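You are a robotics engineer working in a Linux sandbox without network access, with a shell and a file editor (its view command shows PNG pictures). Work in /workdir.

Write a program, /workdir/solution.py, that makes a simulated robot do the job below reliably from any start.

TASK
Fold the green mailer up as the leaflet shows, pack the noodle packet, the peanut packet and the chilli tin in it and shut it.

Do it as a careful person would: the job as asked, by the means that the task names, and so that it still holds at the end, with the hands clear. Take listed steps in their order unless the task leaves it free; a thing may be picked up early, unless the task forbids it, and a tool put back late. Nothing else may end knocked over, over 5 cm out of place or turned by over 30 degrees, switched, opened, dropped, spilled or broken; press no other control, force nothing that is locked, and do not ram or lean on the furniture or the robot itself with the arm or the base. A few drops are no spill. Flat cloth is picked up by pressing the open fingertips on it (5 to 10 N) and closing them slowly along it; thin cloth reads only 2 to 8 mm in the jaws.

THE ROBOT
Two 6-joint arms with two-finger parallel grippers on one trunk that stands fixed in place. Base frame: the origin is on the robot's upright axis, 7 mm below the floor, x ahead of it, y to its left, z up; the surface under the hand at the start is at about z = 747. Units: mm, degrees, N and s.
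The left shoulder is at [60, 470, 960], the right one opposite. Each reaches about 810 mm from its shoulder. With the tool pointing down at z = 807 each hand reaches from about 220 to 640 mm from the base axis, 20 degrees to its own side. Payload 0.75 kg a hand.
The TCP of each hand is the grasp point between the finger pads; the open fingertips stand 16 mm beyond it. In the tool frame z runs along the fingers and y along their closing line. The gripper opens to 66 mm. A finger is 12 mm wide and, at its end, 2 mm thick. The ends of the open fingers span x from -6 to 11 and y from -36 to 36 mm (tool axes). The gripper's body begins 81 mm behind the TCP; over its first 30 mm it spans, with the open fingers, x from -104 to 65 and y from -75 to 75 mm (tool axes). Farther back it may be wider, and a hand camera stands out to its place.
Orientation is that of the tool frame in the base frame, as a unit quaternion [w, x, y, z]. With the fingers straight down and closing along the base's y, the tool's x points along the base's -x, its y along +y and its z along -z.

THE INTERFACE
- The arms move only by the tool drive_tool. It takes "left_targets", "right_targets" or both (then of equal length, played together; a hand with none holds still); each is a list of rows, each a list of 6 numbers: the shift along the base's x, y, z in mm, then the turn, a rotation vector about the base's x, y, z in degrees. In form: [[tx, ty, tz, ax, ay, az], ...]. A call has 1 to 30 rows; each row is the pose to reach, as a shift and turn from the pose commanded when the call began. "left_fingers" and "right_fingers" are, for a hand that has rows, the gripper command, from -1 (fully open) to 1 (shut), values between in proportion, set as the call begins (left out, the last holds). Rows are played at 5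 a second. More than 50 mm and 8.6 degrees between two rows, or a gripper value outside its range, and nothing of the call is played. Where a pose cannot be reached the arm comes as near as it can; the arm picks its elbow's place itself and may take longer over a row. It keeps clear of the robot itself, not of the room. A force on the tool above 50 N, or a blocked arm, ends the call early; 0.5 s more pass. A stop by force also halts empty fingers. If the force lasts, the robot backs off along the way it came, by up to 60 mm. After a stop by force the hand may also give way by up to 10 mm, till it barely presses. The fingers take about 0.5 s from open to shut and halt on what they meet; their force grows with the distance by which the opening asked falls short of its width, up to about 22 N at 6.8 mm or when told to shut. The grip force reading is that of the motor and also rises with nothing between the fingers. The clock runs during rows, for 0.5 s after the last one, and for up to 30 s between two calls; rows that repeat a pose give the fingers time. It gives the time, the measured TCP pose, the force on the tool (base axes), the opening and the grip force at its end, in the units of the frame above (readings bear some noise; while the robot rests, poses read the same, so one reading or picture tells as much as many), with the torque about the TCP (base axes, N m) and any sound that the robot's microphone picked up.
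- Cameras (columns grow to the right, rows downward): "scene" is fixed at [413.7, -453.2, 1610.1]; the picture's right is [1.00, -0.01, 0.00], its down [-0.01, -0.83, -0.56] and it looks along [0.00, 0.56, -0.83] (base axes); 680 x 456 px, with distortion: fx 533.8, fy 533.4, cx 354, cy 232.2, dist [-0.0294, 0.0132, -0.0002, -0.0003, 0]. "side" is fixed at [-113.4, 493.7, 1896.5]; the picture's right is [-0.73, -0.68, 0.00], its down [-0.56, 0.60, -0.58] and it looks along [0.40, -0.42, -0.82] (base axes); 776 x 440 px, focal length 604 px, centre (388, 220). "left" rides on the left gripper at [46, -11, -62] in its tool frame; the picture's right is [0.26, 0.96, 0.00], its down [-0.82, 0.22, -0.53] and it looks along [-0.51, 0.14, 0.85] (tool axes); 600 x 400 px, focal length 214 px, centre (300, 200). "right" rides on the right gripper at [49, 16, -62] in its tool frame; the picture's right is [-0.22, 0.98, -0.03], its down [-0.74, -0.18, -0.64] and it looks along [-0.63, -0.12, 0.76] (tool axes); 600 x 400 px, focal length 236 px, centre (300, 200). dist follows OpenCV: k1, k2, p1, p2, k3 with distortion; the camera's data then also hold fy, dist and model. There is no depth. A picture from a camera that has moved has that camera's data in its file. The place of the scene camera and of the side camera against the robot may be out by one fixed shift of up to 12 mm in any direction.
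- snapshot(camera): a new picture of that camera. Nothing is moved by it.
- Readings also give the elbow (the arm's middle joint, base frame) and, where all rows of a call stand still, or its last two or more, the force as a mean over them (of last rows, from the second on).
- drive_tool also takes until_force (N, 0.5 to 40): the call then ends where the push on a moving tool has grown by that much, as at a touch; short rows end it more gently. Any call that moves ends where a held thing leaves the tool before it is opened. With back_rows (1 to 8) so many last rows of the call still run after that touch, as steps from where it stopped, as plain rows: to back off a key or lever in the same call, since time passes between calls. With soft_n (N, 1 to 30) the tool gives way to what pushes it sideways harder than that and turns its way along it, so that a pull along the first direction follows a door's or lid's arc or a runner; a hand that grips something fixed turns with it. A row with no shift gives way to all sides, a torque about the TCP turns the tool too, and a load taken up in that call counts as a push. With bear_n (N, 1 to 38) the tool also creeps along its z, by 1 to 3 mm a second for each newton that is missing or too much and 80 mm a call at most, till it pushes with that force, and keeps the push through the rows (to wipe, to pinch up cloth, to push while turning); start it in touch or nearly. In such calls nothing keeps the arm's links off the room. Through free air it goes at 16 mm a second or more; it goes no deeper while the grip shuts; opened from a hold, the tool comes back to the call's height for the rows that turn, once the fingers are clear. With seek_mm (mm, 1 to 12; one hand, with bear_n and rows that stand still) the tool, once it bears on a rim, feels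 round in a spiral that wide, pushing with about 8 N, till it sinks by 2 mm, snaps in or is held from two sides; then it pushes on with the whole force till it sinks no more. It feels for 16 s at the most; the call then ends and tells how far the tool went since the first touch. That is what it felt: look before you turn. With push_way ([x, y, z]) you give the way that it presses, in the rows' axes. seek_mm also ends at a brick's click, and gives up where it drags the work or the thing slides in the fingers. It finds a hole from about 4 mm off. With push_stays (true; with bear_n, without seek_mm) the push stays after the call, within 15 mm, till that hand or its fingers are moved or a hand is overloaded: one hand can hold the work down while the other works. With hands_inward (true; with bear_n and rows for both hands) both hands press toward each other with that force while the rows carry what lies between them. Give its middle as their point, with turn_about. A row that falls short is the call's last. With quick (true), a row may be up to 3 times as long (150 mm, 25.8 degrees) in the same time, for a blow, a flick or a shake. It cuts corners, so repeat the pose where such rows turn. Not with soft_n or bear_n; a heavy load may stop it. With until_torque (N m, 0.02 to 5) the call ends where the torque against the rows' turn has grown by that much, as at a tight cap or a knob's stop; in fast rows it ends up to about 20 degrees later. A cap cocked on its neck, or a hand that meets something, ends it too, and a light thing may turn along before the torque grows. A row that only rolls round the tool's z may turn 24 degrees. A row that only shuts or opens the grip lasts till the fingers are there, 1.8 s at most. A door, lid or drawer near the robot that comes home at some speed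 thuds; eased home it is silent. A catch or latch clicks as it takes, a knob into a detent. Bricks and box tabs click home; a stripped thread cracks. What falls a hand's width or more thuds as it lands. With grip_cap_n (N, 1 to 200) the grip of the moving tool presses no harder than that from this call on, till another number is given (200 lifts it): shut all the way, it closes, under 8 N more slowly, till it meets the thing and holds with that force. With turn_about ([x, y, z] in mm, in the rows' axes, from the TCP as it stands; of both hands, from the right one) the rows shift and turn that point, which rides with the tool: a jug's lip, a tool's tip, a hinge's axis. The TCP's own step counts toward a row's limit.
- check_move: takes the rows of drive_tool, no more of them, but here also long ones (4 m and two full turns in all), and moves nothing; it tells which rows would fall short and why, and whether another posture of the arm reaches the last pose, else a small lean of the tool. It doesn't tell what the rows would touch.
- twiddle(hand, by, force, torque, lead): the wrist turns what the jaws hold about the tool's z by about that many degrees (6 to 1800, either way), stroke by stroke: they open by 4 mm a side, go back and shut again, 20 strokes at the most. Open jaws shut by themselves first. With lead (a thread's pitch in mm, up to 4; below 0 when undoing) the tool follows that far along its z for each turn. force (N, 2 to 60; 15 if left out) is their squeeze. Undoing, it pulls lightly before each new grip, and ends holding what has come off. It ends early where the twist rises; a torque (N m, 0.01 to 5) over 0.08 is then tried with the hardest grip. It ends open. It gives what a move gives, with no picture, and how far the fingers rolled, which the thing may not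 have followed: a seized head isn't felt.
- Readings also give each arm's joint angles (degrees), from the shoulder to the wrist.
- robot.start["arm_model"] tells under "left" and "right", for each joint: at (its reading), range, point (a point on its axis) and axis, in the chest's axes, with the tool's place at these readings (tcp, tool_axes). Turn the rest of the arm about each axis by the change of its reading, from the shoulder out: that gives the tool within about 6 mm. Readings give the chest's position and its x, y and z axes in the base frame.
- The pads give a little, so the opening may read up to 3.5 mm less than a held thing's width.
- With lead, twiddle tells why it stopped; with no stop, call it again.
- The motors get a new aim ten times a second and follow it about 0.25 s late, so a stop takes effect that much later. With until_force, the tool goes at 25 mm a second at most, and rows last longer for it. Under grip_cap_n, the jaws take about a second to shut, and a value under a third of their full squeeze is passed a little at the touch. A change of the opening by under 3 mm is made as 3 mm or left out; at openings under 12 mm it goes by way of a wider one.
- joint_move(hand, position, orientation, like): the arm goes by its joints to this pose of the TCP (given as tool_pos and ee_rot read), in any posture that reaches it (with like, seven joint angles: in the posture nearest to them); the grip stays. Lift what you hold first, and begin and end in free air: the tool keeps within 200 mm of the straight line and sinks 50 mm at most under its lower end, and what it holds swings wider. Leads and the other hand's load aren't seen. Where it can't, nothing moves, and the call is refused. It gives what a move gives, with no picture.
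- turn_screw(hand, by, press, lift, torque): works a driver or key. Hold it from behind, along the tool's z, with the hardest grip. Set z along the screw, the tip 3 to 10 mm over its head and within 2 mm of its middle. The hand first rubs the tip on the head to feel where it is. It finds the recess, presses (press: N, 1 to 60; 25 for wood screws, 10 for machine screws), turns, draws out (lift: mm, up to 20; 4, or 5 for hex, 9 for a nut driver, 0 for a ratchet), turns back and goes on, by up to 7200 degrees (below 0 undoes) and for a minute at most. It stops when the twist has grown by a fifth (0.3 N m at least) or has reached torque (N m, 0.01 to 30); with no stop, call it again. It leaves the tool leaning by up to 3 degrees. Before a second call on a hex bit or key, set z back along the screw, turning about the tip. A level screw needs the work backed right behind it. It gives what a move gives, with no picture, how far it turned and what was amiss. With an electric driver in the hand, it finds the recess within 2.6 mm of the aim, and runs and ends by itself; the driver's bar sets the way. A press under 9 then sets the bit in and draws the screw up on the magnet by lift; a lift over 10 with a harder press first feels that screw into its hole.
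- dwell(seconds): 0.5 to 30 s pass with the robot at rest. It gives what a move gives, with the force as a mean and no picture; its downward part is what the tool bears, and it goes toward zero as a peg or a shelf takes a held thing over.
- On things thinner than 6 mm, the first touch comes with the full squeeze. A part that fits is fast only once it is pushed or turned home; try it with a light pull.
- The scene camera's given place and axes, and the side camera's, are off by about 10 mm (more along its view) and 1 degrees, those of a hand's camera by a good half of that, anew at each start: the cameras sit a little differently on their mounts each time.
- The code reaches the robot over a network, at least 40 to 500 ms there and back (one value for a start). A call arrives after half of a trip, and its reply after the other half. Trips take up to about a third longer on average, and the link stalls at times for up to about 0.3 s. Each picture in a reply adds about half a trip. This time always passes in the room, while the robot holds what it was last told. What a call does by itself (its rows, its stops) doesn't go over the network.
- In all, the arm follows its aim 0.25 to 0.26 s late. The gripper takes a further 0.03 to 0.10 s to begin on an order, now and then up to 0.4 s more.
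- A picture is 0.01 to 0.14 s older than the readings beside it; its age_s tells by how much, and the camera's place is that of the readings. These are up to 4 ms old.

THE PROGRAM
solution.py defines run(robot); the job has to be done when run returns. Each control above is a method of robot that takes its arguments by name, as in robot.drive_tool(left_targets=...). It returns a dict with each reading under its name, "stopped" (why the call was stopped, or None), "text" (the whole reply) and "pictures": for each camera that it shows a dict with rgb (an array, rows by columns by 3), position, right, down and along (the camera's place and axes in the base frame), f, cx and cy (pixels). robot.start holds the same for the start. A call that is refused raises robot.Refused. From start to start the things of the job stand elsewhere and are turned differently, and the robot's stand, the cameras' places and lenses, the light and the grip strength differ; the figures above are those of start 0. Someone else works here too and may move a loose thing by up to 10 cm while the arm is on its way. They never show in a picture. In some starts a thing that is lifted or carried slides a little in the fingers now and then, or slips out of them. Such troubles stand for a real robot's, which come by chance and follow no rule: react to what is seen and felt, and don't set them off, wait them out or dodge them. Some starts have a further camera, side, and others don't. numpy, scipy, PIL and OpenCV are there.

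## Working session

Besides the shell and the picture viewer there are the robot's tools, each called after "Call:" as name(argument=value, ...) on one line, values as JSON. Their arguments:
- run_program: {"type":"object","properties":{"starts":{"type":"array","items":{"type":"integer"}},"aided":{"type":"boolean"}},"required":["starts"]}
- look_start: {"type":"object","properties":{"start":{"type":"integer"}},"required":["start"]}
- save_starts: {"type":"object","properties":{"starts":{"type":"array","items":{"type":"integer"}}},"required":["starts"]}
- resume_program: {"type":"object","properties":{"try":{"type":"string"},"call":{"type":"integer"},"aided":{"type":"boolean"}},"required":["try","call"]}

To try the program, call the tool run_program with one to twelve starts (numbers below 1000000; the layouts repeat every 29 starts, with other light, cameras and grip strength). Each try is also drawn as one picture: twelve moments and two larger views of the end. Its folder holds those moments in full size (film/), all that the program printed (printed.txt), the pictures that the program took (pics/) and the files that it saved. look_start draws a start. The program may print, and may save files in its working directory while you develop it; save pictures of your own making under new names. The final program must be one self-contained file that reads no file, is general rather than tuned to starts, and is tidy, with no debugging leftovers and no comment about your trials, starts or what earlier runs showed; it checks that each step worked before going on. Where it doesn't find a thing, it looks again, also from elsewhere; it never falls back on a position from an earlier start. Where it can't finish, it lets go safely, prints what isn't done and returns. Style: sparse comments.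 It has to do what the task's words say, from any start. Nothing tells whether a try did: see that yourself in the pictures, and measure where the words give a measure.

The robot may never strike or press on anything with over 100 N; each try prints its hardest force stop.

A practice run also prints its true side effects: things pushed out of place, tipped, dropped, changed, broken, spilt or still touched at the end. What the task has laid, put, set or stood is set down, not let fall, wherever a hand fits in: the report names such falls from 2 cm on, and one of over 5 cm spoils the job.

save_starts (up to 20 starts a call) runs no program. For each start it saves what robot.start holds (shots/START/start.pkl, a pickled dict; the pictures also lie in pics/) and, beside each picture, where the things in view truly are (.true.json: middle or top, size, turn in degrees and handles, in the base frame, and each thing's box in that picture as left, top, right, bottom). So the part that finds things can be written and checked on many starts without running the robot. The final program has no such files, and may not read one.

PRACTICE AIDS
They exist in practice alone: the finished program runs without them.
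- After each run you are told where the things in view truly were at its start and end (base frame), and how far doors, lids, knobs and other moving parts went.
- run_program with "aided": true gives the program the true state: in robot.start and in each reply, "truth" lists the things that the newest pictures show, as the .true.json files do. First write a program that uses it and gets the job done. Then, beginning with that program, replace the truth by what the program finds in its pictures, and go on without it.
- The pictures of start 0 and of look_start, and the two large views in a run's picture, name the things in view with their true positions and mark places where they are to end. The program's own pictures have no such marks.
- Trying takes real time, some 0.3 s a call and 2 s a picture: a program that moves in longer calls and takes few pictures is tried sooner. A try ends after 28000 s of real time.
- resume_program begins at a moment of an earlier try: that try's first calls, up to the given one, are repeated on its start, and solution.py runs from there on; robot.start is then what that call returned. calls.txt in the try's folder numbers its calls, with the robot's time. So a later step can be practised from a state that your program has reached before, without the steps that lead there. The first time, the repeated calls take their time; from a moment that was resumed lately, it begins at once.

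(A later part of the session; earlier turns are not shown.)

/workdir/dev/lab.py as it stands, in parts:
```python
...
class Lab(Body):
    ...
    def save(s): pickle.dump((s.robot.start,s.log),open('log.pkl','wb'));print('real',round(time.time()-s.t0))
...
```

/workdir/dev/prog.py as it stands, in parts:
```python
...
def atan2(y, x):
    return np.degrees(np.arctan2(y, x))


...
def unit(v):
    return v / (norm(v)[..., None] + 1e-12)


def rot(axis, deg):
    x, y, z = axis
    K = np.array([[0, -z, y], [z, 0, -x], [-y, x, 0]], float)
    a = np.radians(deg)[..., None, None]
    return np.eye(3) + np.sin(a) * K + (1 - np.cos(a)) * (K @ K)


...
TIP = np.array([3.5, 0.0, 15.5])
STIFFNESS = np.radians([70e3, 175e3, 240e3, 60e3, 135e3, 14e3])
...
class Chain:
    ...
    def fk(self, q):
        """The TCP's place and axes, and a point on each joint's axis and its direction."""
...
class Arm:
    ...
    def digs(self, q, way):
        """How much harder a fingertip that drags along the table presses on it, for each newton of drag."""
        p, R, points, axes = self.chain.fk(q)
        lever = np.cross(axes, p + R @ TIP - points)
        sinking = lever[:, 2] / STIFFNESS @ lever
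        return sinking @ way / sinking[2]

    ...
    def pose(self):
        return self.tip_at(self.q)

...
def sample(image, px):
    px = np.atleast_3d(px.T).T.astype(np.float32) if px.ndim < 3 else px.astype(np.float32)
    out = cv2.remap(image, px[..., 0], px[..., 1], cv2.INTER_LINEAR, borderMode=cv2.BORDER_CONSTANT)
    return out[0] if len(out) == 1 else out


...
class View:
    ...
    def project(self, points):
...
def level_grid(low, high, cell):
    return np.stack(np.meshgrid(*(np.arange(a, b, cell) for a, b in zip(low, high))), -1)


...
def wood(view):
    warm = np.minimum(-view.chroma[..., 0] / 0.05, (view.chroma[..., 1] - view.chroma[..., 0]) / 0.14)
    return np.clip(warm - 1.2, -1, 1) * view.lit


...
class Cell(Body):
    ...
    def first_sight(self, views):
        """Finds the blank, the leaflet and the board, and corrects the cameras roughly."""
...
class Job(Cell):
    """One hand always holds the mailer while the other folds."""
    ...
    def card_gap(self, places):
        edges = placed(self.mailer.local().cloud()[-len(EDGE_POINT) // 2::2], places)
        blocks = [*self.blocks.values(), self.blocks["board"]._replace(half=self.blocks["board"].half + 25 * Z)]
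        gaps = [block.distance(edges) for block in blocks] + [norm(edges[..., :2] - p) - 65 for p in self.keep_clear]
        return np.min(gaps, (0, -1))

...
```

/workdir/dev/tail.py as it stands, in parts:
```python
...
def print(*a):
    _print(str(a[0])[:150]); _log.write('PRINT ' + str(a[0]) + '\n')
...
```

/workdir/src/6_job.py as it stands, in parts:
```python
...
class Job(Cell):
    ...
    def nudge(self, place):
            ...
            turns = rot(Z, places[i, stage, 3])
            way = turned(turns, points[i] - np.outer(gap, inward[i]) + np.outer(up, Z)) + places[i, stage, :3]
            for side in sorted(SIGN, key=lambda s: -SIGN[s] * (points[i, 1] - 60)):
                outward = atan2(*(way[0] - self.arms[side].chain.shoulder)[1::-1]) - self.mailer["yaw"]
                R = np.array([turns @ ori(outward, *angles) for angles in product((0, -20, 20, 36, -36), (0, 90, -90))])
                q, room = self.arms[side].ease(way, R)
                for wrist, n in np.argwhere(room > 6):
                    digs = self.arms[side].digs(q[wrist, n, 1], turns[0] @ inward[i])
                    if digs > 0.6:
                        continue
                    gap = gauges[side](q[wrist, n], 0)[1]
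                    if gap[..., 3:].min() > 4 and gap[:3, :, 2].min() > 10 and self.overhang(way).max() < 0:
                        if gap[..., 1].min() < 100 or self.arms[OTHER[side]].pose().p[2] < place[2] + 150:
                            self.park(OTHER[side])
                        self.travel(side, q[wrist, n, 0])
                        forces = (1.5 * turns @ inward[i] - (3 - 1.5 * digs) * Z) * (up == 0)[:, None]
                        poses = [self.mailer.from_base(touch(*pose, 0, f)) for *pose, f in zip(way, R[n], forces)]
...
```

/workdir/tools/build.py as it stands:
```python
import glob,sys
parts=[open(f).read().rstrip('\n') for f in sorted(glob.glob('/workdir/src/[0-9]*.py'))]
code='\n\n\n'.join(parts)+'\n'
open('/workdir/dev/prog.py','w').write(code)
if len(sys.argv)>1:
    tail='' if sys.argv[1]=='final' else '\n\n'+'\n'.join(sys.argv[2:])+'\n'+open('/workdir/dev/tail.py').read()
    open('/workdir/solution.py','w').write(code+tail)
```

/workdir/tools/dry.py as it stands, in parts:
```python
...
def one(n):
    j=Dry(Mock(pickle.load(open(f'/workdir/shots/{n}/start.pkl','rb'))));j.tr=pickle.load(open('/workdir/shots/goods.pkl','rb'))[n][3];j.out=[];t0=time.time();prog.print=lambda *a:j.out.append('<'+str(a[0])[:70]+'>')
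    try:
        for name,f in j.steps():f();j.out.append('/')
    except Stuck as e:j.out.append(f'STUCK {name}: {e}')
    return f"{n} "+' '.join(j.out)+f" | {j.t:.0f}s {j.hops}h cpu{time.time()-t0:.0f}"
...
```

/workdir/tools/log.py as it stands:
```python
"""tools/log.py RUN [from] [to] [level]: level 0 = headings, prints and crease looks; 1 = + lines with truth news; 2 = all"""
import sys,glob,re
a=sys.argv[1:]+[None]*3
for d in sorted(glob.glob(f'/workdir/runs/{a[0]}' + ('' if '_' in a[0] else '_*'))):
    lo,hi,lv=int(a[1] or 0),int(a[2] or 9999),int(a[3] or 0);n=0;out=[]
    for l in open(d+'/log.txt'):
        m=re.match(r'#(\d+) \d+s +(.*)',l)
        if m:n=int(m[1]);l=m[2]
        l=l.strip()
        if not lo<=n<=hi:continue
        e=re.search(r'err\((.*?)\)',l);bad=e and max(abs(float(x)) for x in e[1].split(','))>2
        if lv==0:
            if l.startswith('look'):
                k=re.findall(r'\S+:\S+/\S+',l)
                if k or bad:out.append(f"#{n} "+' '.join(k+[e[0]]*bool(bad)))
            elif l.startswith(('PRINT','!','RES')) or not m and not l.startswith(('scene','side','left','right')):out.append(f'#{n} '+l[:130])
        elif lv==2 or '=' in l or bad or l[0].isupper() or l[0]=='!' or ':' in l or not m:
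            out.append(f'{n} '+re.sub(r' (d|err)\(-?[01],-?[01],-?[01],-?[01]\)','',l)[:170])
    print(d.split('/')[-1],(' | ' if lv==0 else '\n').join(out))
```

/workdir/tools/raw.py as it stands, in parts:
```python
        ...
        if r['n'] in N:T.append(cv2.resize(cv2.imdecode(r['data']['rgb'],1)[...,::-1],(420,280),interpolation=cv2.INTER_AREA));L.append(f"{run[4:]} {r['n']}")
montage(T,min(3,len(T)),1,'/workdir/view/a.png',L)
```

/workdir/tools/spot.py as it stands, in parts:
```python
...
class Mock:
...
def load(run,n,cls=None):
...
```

```bash
cd /workdir && python3 tools/log.py 137_start5 204 343 1 | cut -c1-120; python3 tools/log.py 137_start9 497 516 2 | cut -c1-130;
```

```text
137_start5 204 look (379,-226,749,8) front:86/84
204 STEP 3 folding the ears in
204 CREASE right back ear
207 r(80,-122,9) e(0,-1,-0) L(-2,0,1) w0 Rbe=7
208 r(29,-65,17) e(0,-1,0) L(2,1,0) w0 Rbe=137 back=74
209 r(35,-166,28) e(-1,-1,-0) L(-1,1,2) w0 Rbe=76
213 look (379,-226,749,8) Rbe:75/76
213 CREASE right front ear
215 r(-87,-117,12) e(-1,-1,0) L(1,1,-1) w0 Rfe=-3
216 r(-26,-65,15) e(2,-1,2) L(1,1,-2) w0 Rfe=134 front=79
217 r(-34,-166,25) e(0,-1,0) L(1,0,-1) w0 Rfe=74
221 look (379,-226,749,8) Rfe:74/74
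221 CREASE right back ear
224 r(63,-75,44) e(0,-1,-1) L(0,0,-0) w40 Rbe=127
225 r(58,-76,46) e(2,-2,1) L(-2,0,2) w4 Rbe=172 back=88
226 r(52,-151,47) e(0,-1,1) L(1,1,-2) w48 Rbe=92
227 go1 r(100,-196,261) e(-1,1,-1) L(0,0,-0) w48 back=78 lid=-0
230 look (379,-226,749,8) Rbe:94/92
230 CREASE right front ear
234 r(-57,-75,47) e(1,-1,2) L(0,1,-2) w40 Rfe=121 front=74
235 r(-57,-75,45) e(-1,-1,-0) L(1,1,-2) w4 Rfe=172 front=88
236 r(-53,-151,46) e(-1,-1,-0) L(1,1,-2) w48 Rfe=93
237 go1 r(59,-211,275) e(-1,1,-0) L(-1,0,-2) w48 front=81
240 look (379,-226,749,8) Rfe:94/93
240 CREASE left back ear
244 r(6,-87,5) e(-3,3,0) L(-2,-3,1) w2 M=381,-225,749,9,0 back=85
249 PLACE (346,-235,749,24)
251 r(6,-91,5) e(0,0,-1) L(-3,0,-20) w2 M=367,-226,750,12,1 Rbe=90 Rfe=87 Lbe=-18
253 PRINT folding the left back ear: the right hand does not reach [ 387. -315.  754.]
254 l(36,138,76) e(1,0,-1) L(0,-1,-0) w66 Lbe=-13
260 look (366,-230,749,12) err(0,-3,-1,0) Lbe:-13/-13
260 PLACE (340,-241,749,5)
262 r(3,-89,5) e(-1,0,-1) L(-1,-1,-25) w2 M=337,-237,749,7,0 Rbe=87 Rfe=85
277 r(5,-89,5) e(0,0,-0) L(-8,-4,-21) w2 M=339,-238,749,7,0
282 l(83,122,14) e(3,1,2) L(-1,2,-3) w0 Lbe=-3
283 l(24,63,16) e(-3,-1,3) L(4,-9,-5) w0 Lbe=138
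284 l(35,164,24) e(1,-1,-1) L(-2,4,4) w0 Lbe=76
288 look (337,-239,749,7) Lbe:72/76
288 CREASE left front ear
288 PLACE (365,-225,749,-1)
290 r(4,-94,4) e(0,0,-1) L(-13,-7,-20) w2 M=364,-225,749,0,0 Rfe=87
295 l(-88,115,13) e(-2,-1,3) L(-1,4,-1) w0 Lfe=-3
296 l(-24,66,17) e(5,1,2) L(-1,1,2) w0 Lfe=134
297 l(-34,165,25) e(1,0,-1) L(-3,5,1) w0 Lfe=74
301 look (363,-227,749,-0) Lfe:71/74
301 CREASE left back ear
301 PLACE (347,-234,749,17)
303 r(5,-93,5) e(0,0,-1) L(-8,-2,-12) w2 M=360,-228,749,10,0 Rfe=84
308 r(6,-94,5) e(0,0,-1) L(-4,0,-19) w2 M=352,-232,749,16,0
313 l(51,74,48) e(-3,0,3) L(1,-4,-3) w40 Lbe=125
314 l(60,74,46) e(4,0,1) L(3,-16,-6) w5 Lbe=172
315 l(52,149,45) e(0,-1,-0) L(-2,8,1) w48 Lbe=93
319 look (351,-234,749,16) Lbe:89/93
319 CREASE left front ear
319 PLACE (365,-235,749,6)
321 r(5,-92,5) e(0,0,-1) L(-10,-4,-15) w2 M=359,-235,749,12,0 Rfe=87
326 r(6,-92,5) e(0,0,-1) L(-6,-2,-17) w2 M=362,-234,749,11,0
331 r(5,-93,5) e(0,0,-1) L(-20,-7,-9) w2 M=369,-233,749,6,0
337 l(-57,75,47) e(1,1,1) L(2,-6,-5) w40 front=74 Lfe=125
338 l(-57,74,45) e(-1,0,0) L(2,-5,-3) w5 front=86 Lfe=172
339 l(-52,149,46) e(0,-1,1) L(-3,9,4) w48 front=81 Lfe=91
343 look (368,-235,749,6) Lfe:88/91
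343 STEP 4 locking the left side
343 PLACE (316,-174,749,8)
137_start9 497 look (371,-58,740,-10) Rwing:83/96
497 STEP 8 shutting the lid
498 l(4,88,45) e(1,-1,0) L(4,-4,-3) w8
499 l(-39,119,113) e(0,-1,-2) L(-2,1,3) w28
501 go2 l(-120,484,217) e(0,0,-3) L(-2,0,4) w28
505 go4 r(76,-1,217) e(1,-1,1) L(1,3,-2) w44
509 look (371,-59,740,-11)
510 r(63,0,199) e(0,0,-2) L(1,2,-1) w58
511 r(26,4,145) e(-4,4,5) L(2,2,-6) w59 M=371,-58,741,-11,0 back=91 lid=20 tuck=101
512 r(20,4,147) e(-2,4,5) L(0,-1,-2) w42 M=377,-58,741,-11,0 tuck=99
513 r(-32,3,82) e(-4,3,3) L(2,1,-1) w42 M=384,-62,741,-10,0 lid=73 tuck=75
514 r(-39,1,76) e(0,1,4) L(-1,-2,-1) w42 M=387,-63,741,-10,0 lid=83 tuck=55
515 r(-39,1,69) e(0,1,4) L(0,1,-15) w42 front=91 lid=87 tuck=29
516 r(-36,-2,163) e(3,-2,-2) L(0,3,-1) w42 M=380,-63,741,-9,0 lid=50 tuck=42
```

```bash
cd /workdir && for r in 137_start28 135_start6; do grep -A40 "STEP 8" runs/$r/log.txt | grep -E "w(42|58|59)" | head -7 | cut -c1-120; done; ls runs/137_start9/film | head -20; grep -n "^51[0-5]" runs/137_start9/calls.txt
```

```text
#552 981s   r(63,-1,198) e(2,-1,-2) L(-3,-3,3) w58
#553 984s   r(29,1,145) e(-1,1,5) L(2,3,-7) w58 lid=11 tuck=110
#470 756s   r(59,0,197) e(-1,0,-1) L(0,0,-0) w58
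#471 758s   r(30,1,145) e(1,1,5) L(2,3,-6) w59 lid=10 tuck=111
#472 760s   r(23,1,146) e(1,1,4) L(-1,-1,-1) w42 tuck=114
#473 762s   r(-29,2,83) e(-1,2,4) L(-1,-2,3) w42 M=369,-59,742,-9,0 lid=64
#474 765s   r(-40,2,76) e(-1,2,4) L(-1,-2,-0) w42 lid=80 tuck=98
#475 767s   r(-41,0,61) e(-2,0,-3) L(-1,-3,-8) w42 M=369,-61,742,-9,0 lid=91 tuck=88
#476 769s   r(-39,-2,163) e(0,-2,-1) L(-1,-2,3) w42
00_0s.png
01_73s.png
02_173s.png
03_277s.png
04_451s.png
05_528s.png
06_665s.png
07_750s.png
08_810s.png
09_891s.png
10_956s.png
11_977s.png
510:510 912.3 s drive_tool
511:511 915.2 s drive_tool
512:512 916.5 s drive_tool
513:513 919.7 s drive_tool
514:514 922.0 s drive_tool
515:515 924.2 s drive_tool
```

```bash
cd /workdir && python3 tools/log.py 137_start28 535 560 1 | cut -c1-120; python3 tools/log.py 137_start28 473 535 1 | grep -E "lid|tuck" | cut -c1-120; python3 tools/log.py 137_start9 465 483 2 | cut -c1-120
```

```text
137_start28 535 look (409,-65,746,-3) Rwing:87/96
535 STEP 8 shutting the lid
535 PLACE (398,-99,746,-9)
537 l(4,90,46) e(1,-1,-0) L(-2,2,-17) w8 M=396,-102,747,-9,0 Ltop=78
553 r(29,1,145) e(-1,1,5) L(2,3,-7) w58 lid=11 tuck=110
554 r(24,0,143) e(2,0,1) L(-2,-3,2) w41 M=394,-101,747,-9,0 lid=9 tuck=119
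555 r(-29,3,83) e(0,3,4) L(0,-1,0) w41 lid=64
556 r(-40,2,75) e(-1,2,3) L(1,0,-2) w43 lid=82 tuck=97
557 r(-40,1,63) e(-1,1,-2) L(-2,-4,-9) w43 lid=92 tuck=88
473 STEP 7 folding the lid's flaps
504 CREASE tuck
519 r(14,-51,186) e(1,1,0) L(0,0,-0) w2 lid=4 tuck=67
520 r(-3,-149,198) e(0,1,-0) L(-3,-3,-2) w30 lid=1 tuck=57
524 look (409,-65,746,-3) tuck:55/57
528 r(50,-59,128) e(2,-4,-1) L(1,3,-0) w40 lid=-1 Rwing=135
535 STEP 8 shutting the lid
137_start9 465 l(3,89,45) e(0,0,-0) L(2,-1,-21) w8
466 r(3,-89,44) e(0,0,-0) L(3,4,-7) w8
467 r(-41,-118,116) e(-1,1,2) L(1,0,-1) w27
469 look (363,-60,740,-12)
472 go3 r(58,-130,216) e(-1,0,-1) L(-1,-2,-1) w27
473 r(57,-53,212) e(-2,-1,-0) L(2,3,-0) w40
474 r(59,-52,211) e(0,0,-1) L(-1,-1,-0) w2 lid=-0
476 r(7,-49,184) e(-6,3,-1) L(-2,-9,2) w2 M=364,-60,741,-10,0 back=91 Ltop=90 Linner=91 lid=11 tuck=57
477 r(-3,-150,199) e(0,0,2) L(-3,-5,-2) w30
480 go3 r(-195,-252,320) e(1,-1,3) L(0,0,-2) w30
483 look (371,-58,740,-10) d(8,2,0,2) tuck:53/56
483 CREASE right wing
483 ! refused
```

```bash
cd /workdir && cat tools/spot.py; cat > /tmp/d.py <<'EOF'
import sys;sys.path[:0]=['/workdir/tools','/workdir/dev']
from spot import *
np.set_printoptions(precision=2,suppress=True)
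for n in (50,51):
    j=load('137_start13',n);a=j.arms['right'];print(a.q,a.pose().p,a.pose().R[:,2],a.pose().R[:,1])
p,R,points,axes=a.chain.fk(a.q);lever=np.radians(np.cross(axes,p+R@TIP-points));C=np.degrees(lever.T/STIFFNESS)@lever;print(C,np.linalg.inv(C))
for w in (V,unit(V-.3*U)):print(a.digs(a.q,rot(Z,-34)@w), np.linalg.inv(C)@rot(Z,-34)@w)
EOF
python3 /tmp/d.py; python3 tools/log.py 137_start5 49 95 2 | grep -E "^[0-9]+ [rl]\(|PLACE" | cut -c1-100 | head -8;  python3 tools/log.py 137_start28 46 75 2 | grep -E "^[0-9]+ [rl]\(|PLACE" | cut -c1-100 | head -6
```

```text
"""load(RUN, n) -> Dev-like Job at that spot (offline)"""
import sys,glob,pickle;sys.path[:0]=['/workdir/dev']
import prog
from prog import *
np.set_printoptions(precision=1,suppress=True,linewidth=200)
class Mock:
    class Refused(Exception):pass
    def __init__(s,st):s.start=st
def _unpack(t):
    k, v = t
    return Block(*v) if k == 'Block' else Pose(*v) if k == 'Pose' else Mailer(v) if k == 'Mailer' else {a: _unpack(b) for a, b in v.items()} if k == 'dict' else v
def load(run,n,cls=None):
    d=glob.glob(f'/workdir/runs/{run}'+('' if '_' in run else '_*'))[0]
    st,marks=pickle.load(open(d+'/marks.pkl','rb'));sp=None
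    with open(d+'/spots.pkl','rb') as f:
        while f.peek(1):
            x=pickle.load(f)
            if x[0]<=n:sp=x
    s=(cls or Job)(Mock(st));d=sp[1]
    s.__dict__.update({k: _unpack(v) for k, v in d[0].items()})
    for h, a in s.arms.items(): a.__dict__.update({k: _unpack(v) for k, v in d[1][h].items()})
    for k, c in s.cameras.items():
        c.fix[:] = d[2][k]['fix'][1]; c.__dict__.update({a: _unpack(b) for a, b in d[2][k].items() if a != 'fix'})
    for v in s.first.values(): v.place()
    return s
[ 5.08 31.5  91.94 -3.01 35.16  4.4 ] [ 587.11 -436.63  816.41] [ 0.34  0.02 -0.94] [-0.06  1.    0.  ]
[ 5.43 41.1  88.99 -2.79 31.89  2.2 ] [ 588.6  -432.92  746.99] [ 0.28  0.02 -0.96] [-0.1   1.   -0.01]
[[ 1.25 -0.24  1.23]
 [-0.24  4.3   0.11]
 [ 1.23  0.11  2.02]] [[ 2.06  0.15 -1.25]
 [ 0.15  0.24 -0.1 ]
 [-1.25 -0.1   1.26]]
0.38495813326864764 [ 1.27  0.29 -0.79]
0.23328574009066746 [ 0.75  0.28 -0.47]
49 PLACE (369,-220,749,8)
51 r(-124,-57,71) e(-1,0,1) L(2,-1,-3) w0 M=362,-210,749,13,0
59 l(-18,65,9) e(1,-1,3) L(0,1,-1) w60
60 l(-17,66,6) e(1,1,-3) L(-2,8,-22) w60
64 r(186,-107,4) e(-1,1,-0) L(-5,-1,0) w66
65 r(189,-109,7) e(2,-4,-0) L(2,4,-1) w45 Rwing=3
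66 r(186,-108,4) e(-1,-1,-0) L(-2,0,-1) w66
67 r(186,-105,3) e(-1,0,-1) L(-1,3,-3) w51 Rwing=1
46 PLACE (391,-180,746,-1)
48 r(-50,149,68) e(0,-1,-2) L(-1,-3,3) w0 M=398,-200,747,-14,0
53 r(276,-30,68) e(-1,-1,-2) L(0,0,1) w0 M=377,-185,747,-7,0
60 l(-18,65,8) e(1,-1,2) L(-4,6,1) w60
61 l(-17,67,5) e(1,1,-3) L(-5,7,-21) w60
65 r(185,-107,3) e(-2,0,-1) L(-2,-1,0) w66
```

```bash
cd /workdir && grep -n "drag" dev/*.py | head; grep -l "def drag" runs/*/*.py 2>/dev/null | sort -V | tr '\n' ' ' | cut -c1-600; ls runs/100_* runs/60_*; grep -l "def nudge" runs/*/*.py 2>/dev/null | sort -V | head -2
```

```text
dev/lab.py:83:def drag(b,h,x,y,yaw,f=9):
dev/prog.py:182:        """How much harder a fingertip that drags along the table presses on it, for each newton of drag."""
runs/100_start12:
calls.txt
film
film.png
log.txt
marks.pkl
pics
printed.txt
solution.py
views.pkl
runs/098_start12/solution.py
runs/099_start12/solution.pyls: cannot access 'runs/60_*': No such file or directory
```

```bash
cd /workdir && sed -n 83,100p dev/lab.py; for f in $(grep -l "drag(" runs/*/solution.py | sort -V | head -8); do d=$(dirname $f); echo $d; grep -h "drag(" $f | cut -c1-160 | head -3; head -c 500 $d/printed.txt; done
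```

```text
def drag(b,h,x,y,yaw,f=9):
    p,R=b.arms[h].pose();b.locate();d=yaw-logm(b.Rm)[2];t=np.array([x,y,b.tm[2]])
    b.move({h:[wrench((b.tm+(t-b.tm)*k+rot(Z,d*k)@(p-b.tm),rot(Z,d*k)@R),-f*Z) for k in np.linspace(0,1,12)]})
    if type(b.robot).__name__=='Mock':M=tstate(b.reply['truth'])[0];M['centre'][:2]=x,y;M['yaw']=yaw-90
    b.locate()
def ready(b,h,poses,rise=0):
    a=b.arms[h];best=None
    q0,_=a.solve(*poses[0][:2]);flip=q0+a.offset;flip[[3,5]]-=180*np.sign(flip[[3,5]]);flip[4]*=-1
    for k,seed in enumerate((q0,flip-a.offset)):
        q=seed;room=99;pitch=99
        for p0,p1 in zip(poses[:1]+poses,poses):
            for p,R,_ in between(p0,p1,30,8):
                q1,r=a.solve(p,R,q);room=min(room,r,50-np.abs(q1-q).max());q=q1;pitch=min(pitch,abs(q[4]))
        if best is None or (best[0]<10 and room>best[0]):best=(room,seed,k,pitch)
    if best[0]<8 or best[3]<12:print('   ready',h,'room %.0f pitch %.0f'%(best[0],best[3]))
    if best[2] or np.abs(best[1]-a.q)[3:].max()>120:
        sg=1 if h=='left' else -1;qp,_=a.solve(np.array([350,440*sg,900.]),ori(0,0,0))
        for q in(a.q_aim,best[1]):
runs/018_start0
    b.jump('left',F(15,20,50,H));hold(b,'left',15,20,H,66,9);drag(b,'left',385,-95,10);b.rep('drag',['left'])
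drag     #5 l[14.2 23.6  5.9] e[-3.  -1.2 -0. ] F[ 3 -3  5] L[-2  5 -8] w66 M[379 -95 749] -87/0 
hold     #8 l[32.3  4.4  6. ] e[ 2.4 -0.7  0.5] F[-5 10 42] L[  2  -4 -34] w36 M[379 -95 749] -87/0 
edge     #11 r[ -77.2 -141.4    0.5] e[ 0.8  0.5 -0. ] F[ -2 -12   5] L[-1  9  1] w66 M[379 -94 749] -87/0 
free     #12 r[ -79.  -149.7   15.6] e[-1.   0.2 -0.6] F[2 1 4] L[ 0  0 -3] w66 M[379 -94 749] -87/0 fearR=4
under    #13 r[ -91.  -135.6    1. ] e[ 1.  -1.6 -0.2] F[-4 -3  3] L[ 4  6 -6] w66 Mruns/019_start0
    b.jump('left',F(15,20,50,H));hold(b,'left',15,20,H,66,9);drag(b,'left',400,-110,12);b.rep('drag',['left'])
drag     #5 l[14.  20.1  5.9] e[-1.7 -2.2 -0.1] F[-3  8 14] L[-2  9 -6] w66 M[ 397 -110  749] -78/0 
hold     #8 l[26.9 59.4  6.1] e[1.6 0.6 0.6] F[ 0  6 40] L[  0  -1 -33] w40 M[ 396 -107  749] -78/0 
touch    #11 r[-125.4   45.3    0.8] e[0.2 0.3 0.5] F[1 1 5] L[-1 -1  1] w66 M[ 396 -107  749] -78/0 
edge     #12 l[28.4 57.8  6.1] e[ 3.2 -1.1  0.6] F[ 3 17 41] L[-13   7 -26] w40 r[-117.    42.5    1.6] e[ 2.6 -2.5  1.3] F[-17  -5   1] L[16  3 -5] w66 M[ 399 -109  749] -77/0 
lift     #14 r[-87runs/020_start0
    b.jump('left',F(15,45,50,H));hold(b,'left',15,45,H,66,9);drag(b,'left',385,-140,12);b.rep('drag',['left'])
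drag     #5 l[12.8 45.5  5.9] e[ 5.1 -0.1 -0. ] F[-1  8 14] L[-2  6 -8] w66 M[ 389 -136  749] -78/0 
hold     #8 l[15.9 54.   5.9] e[ 3.  -0.8  0.4] F[-3 11 45] L[ -2   4 -32] w66 M[ 388 -136  749] -78/0 
free     #13 r[  79.8 -151.    16.4] e[-0.3 -1.1  0.4] F[-7  0  4] L[ 2  1 -3] w66 M[ 388 -137  749] -78/0 
free     #15 r[  79.  -151.9   14.9] e[-1.1 -2.  -1.1] F[-7  1  2] L[ 1  1 -2] w66 M[ 388 -137  749] -78/0 bearR=2
under    #16 r[  81.1 -141.9   -0.2] e[ 1.  -5.9 -0.6] F[ 8 -8 -5] L[-1 runs/021_start0
    b.jump('left',F(15,20,50,H));hold(b,'left',15,20,H,66,9);drag(b,'left',410,-115,15)
hold     #8 l[24.4 53.1  6.1] e[2.1 0.8 0.6] F[-4 13 45] L[ -2   4 -33] w50 M[ 404 -113  749] -75/0 
15 0 14 20 touch [-123.8   -0.2]   ! {'stopped': 'stopped in row 2 (left hand): the force on the tool passed its limit at 50 N (the readings are from after the stop); the commanded pose is now the measured one'}
press [-124.1   -0. ] push [-123.4   -0.2] in [-90.7   3. ] lift [-89.7  23.8] -0 -0 -0
30 0 14 20 touch [-119.6    4.1] press [-123.2   -0.1] push [-121.7    0.2] in [-95.6   4.4] lift [runs/022_start0
    b.jump('left',F(15,20,50,H));hold(b,'left',15,20,H,66,9);drag(b,'left',405,-100,5)
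hold     #8 l[ 2.3 60.1  6. ] e[2.5 1.  0.5] F[ 1  3 30] L[ -1   2 -22] w66 M[397 -99 749] -86/0 
touch    #12 r[  -0.8 -234.3   -0.6] e[-0.8 -0.1 -0.6] F[-5 -2 10] L[-1  0 -4] w65 M[397 -99 749] -86/0 
push     #13 r[  -0.8 -224.7   -0.1] e[-0.8 -0.4 -0.2] F[ 4 -8 -2] L[-1  6  1] w66 M[397 -99 749] -86/0 
lift4    #14 r[  -5.6 -211.9    9.2] e[-5.6 11.8 -0. ] F[ 5 -1 -6] L[ 0  0 -1] w66 M[397 -99 749] -86/0 innerR=1 topR=1
lift10   #15 r[  -4.8 -211.3   22.4] e[-4.8 10.4 -0.3] F[ 5 -1 -6] L[ 0 runs/023_start0
    b.jump('left',F(15,20,50,H));hold(b,'left',15,20,H,66,9);drag(b,'left',405,-100,5)
hold     #8 l[ 4.2 60.4  6.1] e[2.4 1.5 0.6] F[-4  9 32] L[  0   0 -22] w66 M[ 398 -100  749] -85/0 
52 6 touch [-5.9 -0.8]0.0/-0.0/-0.0 | [-0.3 -0. ]0.0/0.0/0.0 | 3 [-0.1 -0.2]0.0/0.0/0.0 | 7 [ 0.1 -0.2]-0.0/0.0/0.0 | 12 [ 1.5 -0.4]-0.0/0.0/0.1 | up [1.  5.8]1.3/0.6/0.4
35 6 touch [-6.  -0.8]0.7/0.6/0.4 | [ 0.6 -0.3]0.6/0.6/0.4 | 3 [ 0.8 -0.5]1.0/0.6/0.4 | 7 [ 1.  -0.4]1.0/0.6/0.4 | 12 [ 1.4 -0.4]1.0/0.6/0.4 | up [1.5 3.2]2.5/0.9/0.6
20 6 touch [-5.3 -1.1]0.0/0.9/0.8 | [-5.  -1.1]0.0/0.9/0.8 | runs/024_start0
    b.jump('left',F(15,20,50,H));hold(b,'left',15,20,H,66,9);drag(b,'left',415,-100,10)
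hold     #8 l[13.3 58.6  5.9] e[2.7 0.7 0.4] F[-2  6 31] L[ -2   3 -21] w66 M[ 408 -100  749] -80/0 
front [4.8 -0.2]0 | [2.9 -0.5]0 | [-1.0 2.9]2 | [-4.6 8.3]1 | [-3.4 15.1]1 | [-7.0 22.9]1 | [-11.7 18.0]1 
strip [5.3 -1.4]0/-0/-0 | [4.5 -1.2]0/-0/-0 | [0.1 1.5]1/0/0 | [0.2 7.9]2/1/1 | [-6.5 14.8]0/1/1 | [-11.2 21.5]0/1/1 | [-11.3 20.6]0/1/1 
bear [5.3 -1.2]0/0 | [0.4 -1.2]0/-0 | [0.3 2.6]0/4 | [0.3 6.5]0/8 | [-12.6 15.4]0/-0 | [-16.7 17.3]0/-0 | [-15.3 17.2]0/-0 
real 115
runs/025_start0
    b.jump('left',F(15,20,50,H));hold(b,'left',15,20,H,66,9);drag(b,'left',405,-100,5)
freed    #14 r[  -0.6 -234.7   30.5] e[-0.6 -0.1  0.5] F[ 6  2 -5] L[1 1 1] w66 M[395 -98 749] -86/0 
under    #16 r[ -15.3 -227.2    9.6] e[  4.6 -19.3  -2.4] F[  4 -13  -5] L[ 2 11 -1] w66 M[396 -98 749] -86/0 innerR=4 topR=4
set      #17 r[ -20.3 -207.3    8.1] e[-0.3  0.7  0.1] F[-5  0  4] L[ 2  1 -3] w66 M[396 -98 749] -86/0 
MARK door 20
slide    #21 r[ -34.8 -204.5   15. ] e[0.2 0.5 1. ] F[ 4 -1 -6] L[ 12   5 -15] w66 M[392 -95 749] -86/0 
slide    #22 r[ -42.5 -128.    13.6] e[-0.5  0.  
```

```bash
cd /workdir && for d in runs/09[0-7]_*; do echo "== $d"; (cat $d/log.txt 2>/dev/null || cat $d/printed.txt) | grep -A7 -m1 "PLACE" | cut -c1-110; done | head -60
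```

```text
== runs/090_start0
== runs/091_start0
== runs/092_start0
== runs/093_start0
== runs/094_start0
== runs/095_start0
== runs/095_start12
== runs/096_start12
#48 62s PLACE (335,-127,748,0) short 0
#48 62s PLACE (335,-127,748,0) short 0
#48 62s PLACE (335,-127,748,0) short 0
#48 62s HOLD left
#49 66s   go1 l(10,61,32) e(-2,-1,1) L(2,-4,-0) w66
#51 66s look (335,-128,748,0) d(0,0,0,0) err(0,0,0,0)
#52 68s   l(12,62,7) e(-1,0,2) L(1,-1,-1) w55
#53 70s   l(11,63,5) e(0,1,-2) L(-2,5,-4) w55
== runs/097_start12
```

```bash
cd /workdir && grep -A32 -m1 "HOLD" runs/096_start12/log.txt | tail -28 | cut -c1-110; echo; tail -25 runs/097_start12/log.txt | cut -c1-110
```

```text
#55 70s look (335,-128,748,0) d(0,0,0,-0) err(0,0,0,0)
#55 70s PLACE (335,-128,748,0) short 0
#56 72s   l(12,63,5) e(0,0,-0) L(-1,2,-26) w55
#58 72s look (335,-128,748,0) d(0,0,0,-0) err(0,0,0,0)
#58 72s CREASE back
#59 74s   go1 r(186,-107,45) e(-1,1,1) L(-1,-1,1) w66
#60 76s   r(187,-108,5) e(0,0,1) L(-2,-1,-1) w66
#61 81s   r(188,-108,5) e(1,-3,-2) L(2,5,-1) w57
#62 83s   r(187,-107,5) e(0,0,1) L(-1,0,-2) w66
#63 85s   r(187,-106,4) e(0,-1,0) L(0,3,-6) w61
#64 89s   r(185,-104,30) e(-2,-4,-5) L(2,5,1) w61 back=4 Rwing=18
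#65 90s   r(188,-115,18) e(1,-1,2) L(-3,-1,2) w66 back=0 Rwing=3
#66 93s   r(160,-131,30) e(1,-1,2) L(0,0,-1) w65
#67 96s   r(152,-64,30) e(3,-5,2) L(-1,3,-2) w66 back=6 Rwing=14
#68 102s   r(64,-66,91) e(-1,-2,-0) L(-1,1,3) w66 back=67 Rwing=7
#69 105s   r(123,-155,58) e(0,-1,1) L(-1,0,-0) w66 back=28
#71 105s look (336,-127,748,1) d(0,0,0,0) err(0,0,0,0) back:29/28
#71 105s PLACE (354,-168,748,-11) short 0
#72 109s   l(32,10,5) e(-11,-6,0) L(6,-7,-15) w54 M=335,-134,747,0,0 back=26
#73 110s   l(3,52,5) e(0,0,-0) L(0,0,-25) w54
#77 110s look (339,-133,748,0) d(-15,35,0,12) err(0,-1,0,0)
#77 110s PLACE (362,-104,748,-9) short 6
#78 114s   l(28,25,5) e(-26,-15,0) L(2,6,-7) w55
#79 115s   l(6,-3,5) e(0,0,-0) L(0,-1,-28) w54
#81 115s look (340,-133,748,1) d(-22,-29,0,9) err(1,-1,0,0)
#81 115s PLACE (358,-100,748,-9) short 9
#82 118s   l(29,40,5) e(-21,-13,0) L(1,6,-7) w55 M=335,-132,747,0,0
#83 120s   l(10,9,5) e(0,1,-0) L(-2,3,-30) w55

#108 124s   go2 r(12,-39,28) e(0,1,0) L(2,1,-4) w66
#109 126s   r(12,-41,5) e(0,-1,2) L(2,3,-2) w66
#110 127s   r(12,-41,5) e(0,0,-0) L(-2,-3,-9) w66
#112 129s   r(22,-10,5) e(10,-9,0) L(-1,5,-12) w66
RES right 21,12,-119 f9 hand 9,31,0 box 1,1,0,0,0 L -1,5,-12
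#114 131s   r(24,-7,6) e(2,2,1) L(-3,-4,3) w66
#115 132s   r(25,-7,31) e(1,1,-1) L(-3,-3,2) w66
#117 132s look (336,-130,748,1) d(0,1,0,-0) err(0,-1,0,-0)
#119 136s   go2 r(12,-40,29) e(0,0,1) L(6,6,-6) w66
#120 138s   r(15,-38,7) e(3,2,4) L(4,4,-5) w66
#121 139s   r(15,-38,7) e(0,0,-0) L(-5,-5,-8) w66
#123 141s   r(11,-73,7) e(-4,5,-0) L(-7,-10,3) w66 M=330,-138,747,2,0
RES right 42,24,-114 f9 hand -3,-35,-0 box -2,-7,0,1,0 L -6,-10,3
#125 142s   r(12,-73,9) e(2,0,2) L(-2,-2,1) w66
#126 143s   r(13,-72,35) e(1,0,1) L(-5,-5,4) w66
#128 143s look (335,-137,748,2) d(-1,-7,0,0) err(1,0,0,-1)
#130 150s   go2 r(11,-39,27) e(-1,1,-1) L(2,1,-3) w66
#131 152s   r(11,-39,3) e(-1,1,0) L(25,24,-21) w0
#132 153s   r(11,-39,3) e(0,0,-0) L(-5,-5,-6) w0
#134 155s   r(21,-8,3) e(10,-9,0) L(-6,0,-10) w0 M=331,-136,747,2,0
RES right -10,-39,146 f9 hand 9,31,0 box 0,2,0,0,0 L -6,0,-10
#136 156s   r(21,-8,3) e(0,0,0) L(7,7,-3) w0
#137 157s   r(23,-6,28) e(2,1,0) L(-14,-17,6) w0
#139 157s look (335,-135,748,2) d(0,2,0,-0) err(0,-1,-1,-1)
PRINT marks 0:0 1:48 2:139 sim 157 real 169
```

```bash
cd /workdir && sed -i 's/for name,f in j.steps():f()/for name,f in j.steps()[:int(os.environ.get("UPTO",99))]:f()/' tools/dry.py && sed -i 's/if digs > 0.6:/if digs > 0.02:/' src/6_job.py && python3 tools/build.py && time UPTO=2 python3 tools/dry.py | cut -c1-200 | grep -v "^[0-9]* / / |"
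```

```text
3 / 1.1>290,-171,-21 10>380,-177,-2 / | 123s 23h cpu21
4 / 3>284,-228,-10 0.1>284,-228,-10 10>302,-236,-3 / | 134s 23h cpu21
5 / 4>339,-218,8 / | 118s 22h cpu9
7 / 1>345,-122,-26 10>391,-140,-4 / | 117s 21h cpu13
8 / 3>387,-252,6(1:j1-3 card:boar1) 1>383,-256,4(1:j1-4 card:boar5) 10>390,-258,5 / | 153s 33h cpu24
10 / 10>394,-126,-6 / | 122s 28h cpu13
11 / 1>362,-148,1 / | 110s 24h cpu11
13 / 2>379,-198,-8 / | 108s 21h cpu10
15 / -(card:boar5) -(card:boar5) -(card:boar5) / | 87s 15h cpu5
16 / 2>324,-213,8 10>384,-219,3 / | 140s 32h cpu22
18 / 2>252,-191,-24 1.1>252,-177,-20(0:plat-5 1:plat3) 10>293,-194,-3 / | 157s 36h cpu31
19 / -(card:boar5) 1>294,-120,-16 10>405,-127,-8 / | 124s 21h cpu13
21 / 2>372,-191,7 10>368,-211,2 / | 121s 23h cpu18
22 / 1>254,-159,-27(card:boar3) 0.1>254,-159,-27(0:plat-17 card:boar3) 10>379,-182,-2 / | 123s 22h cpu24
23 / 1>356,-197,-7 / | 111s 25h cpu13
25 / 2>293,-113,-6 10>381,-139,-2 / | 127s 25h cpu14
26 / 1>333,-151,-2 / | 95s 16h cpu7
27 / 1>333,-185,-5 / | 92s 15h cpu6
28 / 2.1>378,-196,-6 0.1>378,-196,-6 10>392,-193,-4 / | 135s 26h cpu22
real	3m14.138s
user	5m59.740s
sys	0m3.827s
```

```bash
cd /workdir && cat > /tmp/d.py <<'EOF'
import sys;sys.path[:0]=['/workdir/tools','/workdir/dev']
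from spot import *
for s in (5,1,9,13,14,28):
    j=load(f'137_start{s}',66);b=j.blocks['board'];print(s,b.middle-j.bias[:3],round(atan2(b.R[1,0],b.R[0,0])),b.half,j.things['small '])
j=load('137_start5',343);print(j.card_gap(np.linspace(j.mailer.state[:4],[316,-174,749,8],5)))
EOF
python3 /tmp/d.py; grep -n "def find_board" -A32 src/3_sight.py; grep -h -A12 "small goods" shots/5/pics/000_scene.true.json | tr -d ' \n' | cut -c1-200
```

```text
5 [492.5  58.7 747.4] -16 [140.   70.    8.5] [ 470.   64.  751. -107.    0.]
1 [426.  147.7 747.4] -20 [140.   65.    8.5] [ 426.  148.  752. -108.    0.]
9 [414.8 182.9 739.4] 2 [150.   70.    8.5] [417. 183. 743. -88.   0.]
13 [477.9 117.1 743.4] -7 [140.   65.    8.5] [474. 115. 748. -97.   0.]
14 [486.8 186.4 732.4] -7 [160.   70.    8.5] [487. 184. 737. -98.   0.]
28 [561.6 142.  745.4] 17 [140.   65.    8.5] [563. 141. 749. -74.   0.]
[21.8 11.3  0.4 -3.3  3.1]
283:def find_board(views, z):
284-    layers = [(view, wood(view)) for view in views]
285-
286-    def search(size, *region):
287-        return *match(layers, [(z + BOARD, -1, oblong(*size + 40)), (z + BOARD, 1, oblong(*size))], *region), size
288-
289-    *at, yaw, score, size = search(np.array([300, 140]), range(-90, 90, 4), (0, -700), (1000, 700), 6.0)
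290-    region = yaw + np.arange(-3, 4, 1.5), np.subtract(at, 220), np.add(at, 220), 3.0
291-    sizes = np.array(list(product((280, 300, 320), (130, 140, 150))))
292-    *at, yaw, score, size = max((search(size, *region) for size in sizes), key=lambda found: found[3])
293-    return Block(np.r_[at, z], rot(Z, yaw), np.r_[size / 2, BOARD]) if score > 0.3 else None
294-
295-
296-Good = namedtuple("Good", "name outline yaws tint")
297-PEANUTS = Good("peanut packet", oblong(66, 44), range(0, 180, 4), lambda r, b: np.minimum(b - 0.35, b + r) / 0.3)
298-TIN = Good("chilli tin", 24 * rot(Z, np.arange(0, 360, 10))[:, :2, 0], [0], lambda r, b: (-r - 0.35 * b - 0.25) / 0.1)
299-NOODLES = Good("noodle packet", oblong(96, 42), range(0, 180, 3), lambda r, b: (0.2 - np.hypot(0.7 * r, b)) / 0.08)
300-
301-
302-def contours(image):
303-    """Edges as complex numbers, whose angle is twice that of their normal."""
304-    down, right = np.gradient(np.atleast_3d(cv2.GaussianBlur(image, (0, 0), 0.6)), axis=(0, 1))
305-    return np.sum((right + 1j * down) ** 2, 2)
306-
307-
308-def find_good(view, good, tops, cell):
309-    """Finds a good by its outline, colour and print among a grid of places for its top; also gives the score."""
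310-    px = view.project(tops)
311-    edges, lit = contours(sample(np.log(view.rgb + 20), px)), sample(view.lit * (view.green < 0), px)
312-    edges *= cv2.erode(lit, np.ones((3, 3))) / (np.abs(edges) + 0.001)
313-    face = (good.tint(*sample(view.chroma, px).T).T.clip(-1, 1) + 1) * lit * (0.3 + 0.3 * np.abs(edges))
314-    best = (None, -np.inf)
315-    for yaw, outline in product(good.yaws, good.outline * np.reshape([0.94, 1, 1.06], (3, 1, 1))):
{"time_s":0.0,"things":[{"name":"greenmailer","centre":[383.0,-274.0,749.0],"size":[186.0,113.0,3.0],"yaw":-59.0,"tilt":0,"foot_top_z":[747.0,750.0],"box":[220,183,333,248]},{"name":"noodlepacket","ce
```

```bash
cd /workdir && grep -n "def wood" -A10 src/3_sight.py; grep -n "^def match" -A24 src/3_sight.py; ls shots | tr '\n' ' '; cat > tools/board.py <<'EOF'
import os;os.environ['OMP_NUM_THREADS']=os.environ['OPENBLAS_NUM_THREADS']='1'
import sys,json,glob;sys.path[:0]=['/workdir/tools','/workdir/dev']
from spot import *
def one(n):
    j=Job(Mock(pickle.load(open(f'/workdir/shots/{n}/start.pkl','rb'))));j.first_sight(list(j.first.values()));b=j.blocks.get('board')
    T=[t for f in glob.glob(f'/workdir/shots/{n}/pics/*.true.json') for t in json.load(open(f))['things'] if 'board' in t['name']]
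    if not T or not b:return f'{n}:none'
    t=T[0];R=rot(Z,t['yaw']+90);c=(np.array([[-1,0,0],[1,0,0],[0,-1,0]])*b.half@b.R.T+b.middle-t['centre'])@R;h=np.array(sorted(t['size'][:2])[::-1])/2
    return f"{n}:{2*h[0]:.0f}x{2*h[1]:.0f} {c[0,0]+h[0]:.0f},{h[0]-c[1,0]:.0f},{c[2,1]+h[1]:.0f}"
from multiprocessing import Pool
print(' | '.join(Pool(2).map(one,sorted(int(d) for d in os.listdir('/workdir/shots') if d.isdigit()))))
EOF
time python3 tools/board.py
```

```text
278:def wood(view):
279-    warm = np.minimum(-view.chroma[..., 0] / 0.05, (view.chroma[..., 1] - view.chroma[..., 0]) / 0.14)
280-    return np.clip(warm - 1.2, -1, 1) * view.lit
281-
282-
283-def find_board(views, z):
284-    layers = [(view, wood(view)) for view in views]
285-
286-    def search(size, *region):
287-        return *match(layers, [(z + BOARD, -1, oblong(*size + 40)), (z + BOARD, 1, oblong(*size))], *region), size
288-
241:def match(layers, shapes, yaws, low, high, cell):
242-    """Finds where level shapes (height, weight, outline) best cover the (view, map) layers: x, y, yaw and score."""
243-    grid = level_grid(low, high, cell)
244-    maps = {z: np.mean([sample(layer, view.project(np.insert(grid, 2, z, 2))) for view, layer in layers], 0)
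245-            for z in {shape[0] for shape in shapes}}
246-    best = (0, 0, 0, -np.inf)
247-    for yaw in yaws:
248-        kernels = {z: stamp([shape[1:] for shape in shapes if shape[0] == z], yaw, cell) for z in maps}
249-        score = sum(cv2.filter2D(maps[z], -1, kernels[z], borderType=cv2.BORDER_CONSTANT) for z in maps)
250-        score /= sum(kernel.clip(0).sum() for kernel in kernels.values())
251-        if score.max() > best[3]:
252-            best = (*grid.reshape(-1, 2)[score.argmax()], yaw, score.max())
253-    return best
254-
255-
256-def oblong(length, width):
257-    return np.array([(1, 1), (-1, 1), (-1, -1), (1, -1)]) * [length / 2, width / 2]
258-
259-
260-def find_blank(views, z):
261-    shapes = [(z, 1, panel.outline[:, :2]) for panel in PANELS.values()]
262-    x, y, yaw, score = match([(v, v.green) for v in views], shapes, range(-180, 180, 6), (0, -700), (1000, 700), 8.0)
263-    return Mailer([x, y, z, yaw]) if score > 0.3 else None
264-
265-
0 1 10 11 12 13 14 15 16 17 18 19 2 20 21 22 23 24 25 26 27 28 29 3 30 31 32 33 34 35 36 37 38 39 4 5 6 7 8 9 goods.pkl 0:298x135 3,-5,-2 | 1:283x131 10,-7,0 | 2:300x148 3,-3,-1 | 3:302x130 -2,4,5 | 4:280x132 -3,3,-2 | 5:324x141 42,2,-3 | 6:324x146 5,-1,-6 | 7:none | 8:284x139 283,281,131 | 9:none | 10:300x140 6,-6,-3 | 11:none | 12:289x141 9,-0,-3 | 13:282x131 -0,2,3 | 14:322x136 5,-3,-1 | 15:277x137 0,-3,-8 | 16:290x144 10,0,-7 | 17:307x150 300,306,150 | 18:305x137 24,1,-10 | 19:none | 20:305x131 19,6,-1 | 21:302x143 8,-6,-5 | 22:306x141 310,296,137 | 23:317x134 38,-1,3 | 24:278x137 5,-7,-11 | 25:290x137 3,7,3 | 26:310x140 294,316,142 | 27:none | 28:none | 29:298x135 3,-5,-4 | 30:283x131 2,1,-5 | 31:300x148 -3,3,-3 | 32:302x130 -1,3,2 | 33:280x132 3,-3,1 | 34:324x141 46,-2,-5 | 35:324x146 4,-0,2 |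 36:285x132 0,5,-4 | 37:none | 38:304x137 2,2,-2 | 39:300x140 0,-0,3
real	0m21.709s
user	0m41.751s
sys	0m0.408s
```

```bash
cd /workdir && sed -i "s/R=rot(Z,t\['yaw'\]+90)/R=rot(Z,t['yaw']%180-90)/; s/{n}:{2\*h\[0\]:.0f}x{2\*h\[1\]:.0f} /{n}:/" tools/board.py && for lo in -0.3 -0.12; do sed -i -E "s/np.clip\(warm - 1.2, [-0-9.]+, 1\)/np.clip(warm - 1.2, $lo, 1)/" src/3_sight.py; python3 tools/build.py; python3 tools/board.py; done
```

```text
0:3,-5,-2 | 1:10,-7,0 | 2:3,-3,-1 | 3:14,8,6 | 4:1,-0,-2 | 5:42,2,-3 | 6:5,-1,-6 | 7:none | 8:1,3,8 | 9:none | 10:6,-6,-0 | 11:none | 12:9,-0,-3 | 13:0,2,0 | 14:5,-3,4 | 15:0,-3,-3 | 16:10,0,-2 | 17:6,1,-0 | 18:24,1,-10 | 19:none | 20:19,7,-1 | 21:8,-6,-5 | 22:-4,10,4 | 23:35,2,2 | 24:5,-7,-11 | 25:3,7,3 | 26:16,-6,-2 | 27:none | 28:none | 29:3,-5,4 | 30:2,1,-5 | 31:-3,3,-3 | 32:-1,3,2 | 33:3,-3,1 | 34:46,-2,-5 | 35:4,-0,2 | 36:0,5,-4 | 37:none | 38:2,2,-2 | 39:0,-0,3
0:3,-5,-2 | 1:10,-7,0 | 2:3,-3,-1 | 3:14,8,6 | 4:1,-0,-2 | 5:42,2,-3 | 6:5,-1,-6 | 7:none | 8:1,3,8 | 9:none | 10:6,-6,-0 | 11:none | 12:9,-0,-3 | 13:-0,2,3 | 14:5,-3,1 | 15:0,-3,-3 | 16:10,0,-2 | 17:6,1,-0 | 18:24,1,-10 | 19:none | 20:19,7,-1 | 21:8,-6,-5 | 22:-7,13,3 | 23:35,2,7 | 24:5,-7,-11 | 25:3,7,3 | 26:16,-6,-2 | 27:none | 28:none | 29:3,-5,4 | 30:2,1,-5 | 31:-6,6,2 | 32:-1,3,2 | 33:3,-3,1 | 34:46,-2,-5 | 35:4,-0,2 | 36:0,5,-4 | 37:none | 38:2,2,-2 | 39:0,-0,3
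```

```bash
cd /workdir && cat > /tmp/d.py <<'EOF'
import sys;sys.path[:0]=['/workdir/tools','/workdir/dev']
from spot import *
from PIL import Image
rows=[]
for n in (5,23,18,20):
    j=Job(Mock(pickle.load(open(f'/workdir/shots/{n}/start.pkl','rb'))));j.first_sight(list(j.first.values()));b=j.blocks['board']
    g=np.insert(level_grid(b.middle[:2]-(210,120),b.middle[:2]+(210,120),2),2,b.middle[2]+8,2);r=[];w=[]
    for v in list(j.first.values())[:4]:
        px=v.project(g);r.append(sample(v.rgb,px));w.append(np.repeat(sample(wood(v),px)[...,None]*127+128,3,2))
    while len(r)<4:r.append(r[0]*0);w.append(r[-1])
    rows+=[np.hstack(r),np.hstack(w)];print(list(j.first),r[0].shape)
W=min(r.shape[1] for r in rows)
Image.fromarray(np.vstack([r[:,:W] for r in rows]).clip(0,255).astype('u1')).save('/workdir/view/a.png')
EOF
python3 /tmp/d.py
```

```text
['scene', 'right', 'left', 'side'] (120, 210, 3)
['scene', 'right', 'left', 'side'] (120, 210, 3)
['scene', 'right', 'left', 'side'] (120, 210, 3)
['scene', 'right', 'left', 'side'] (120, 210, 3)
```

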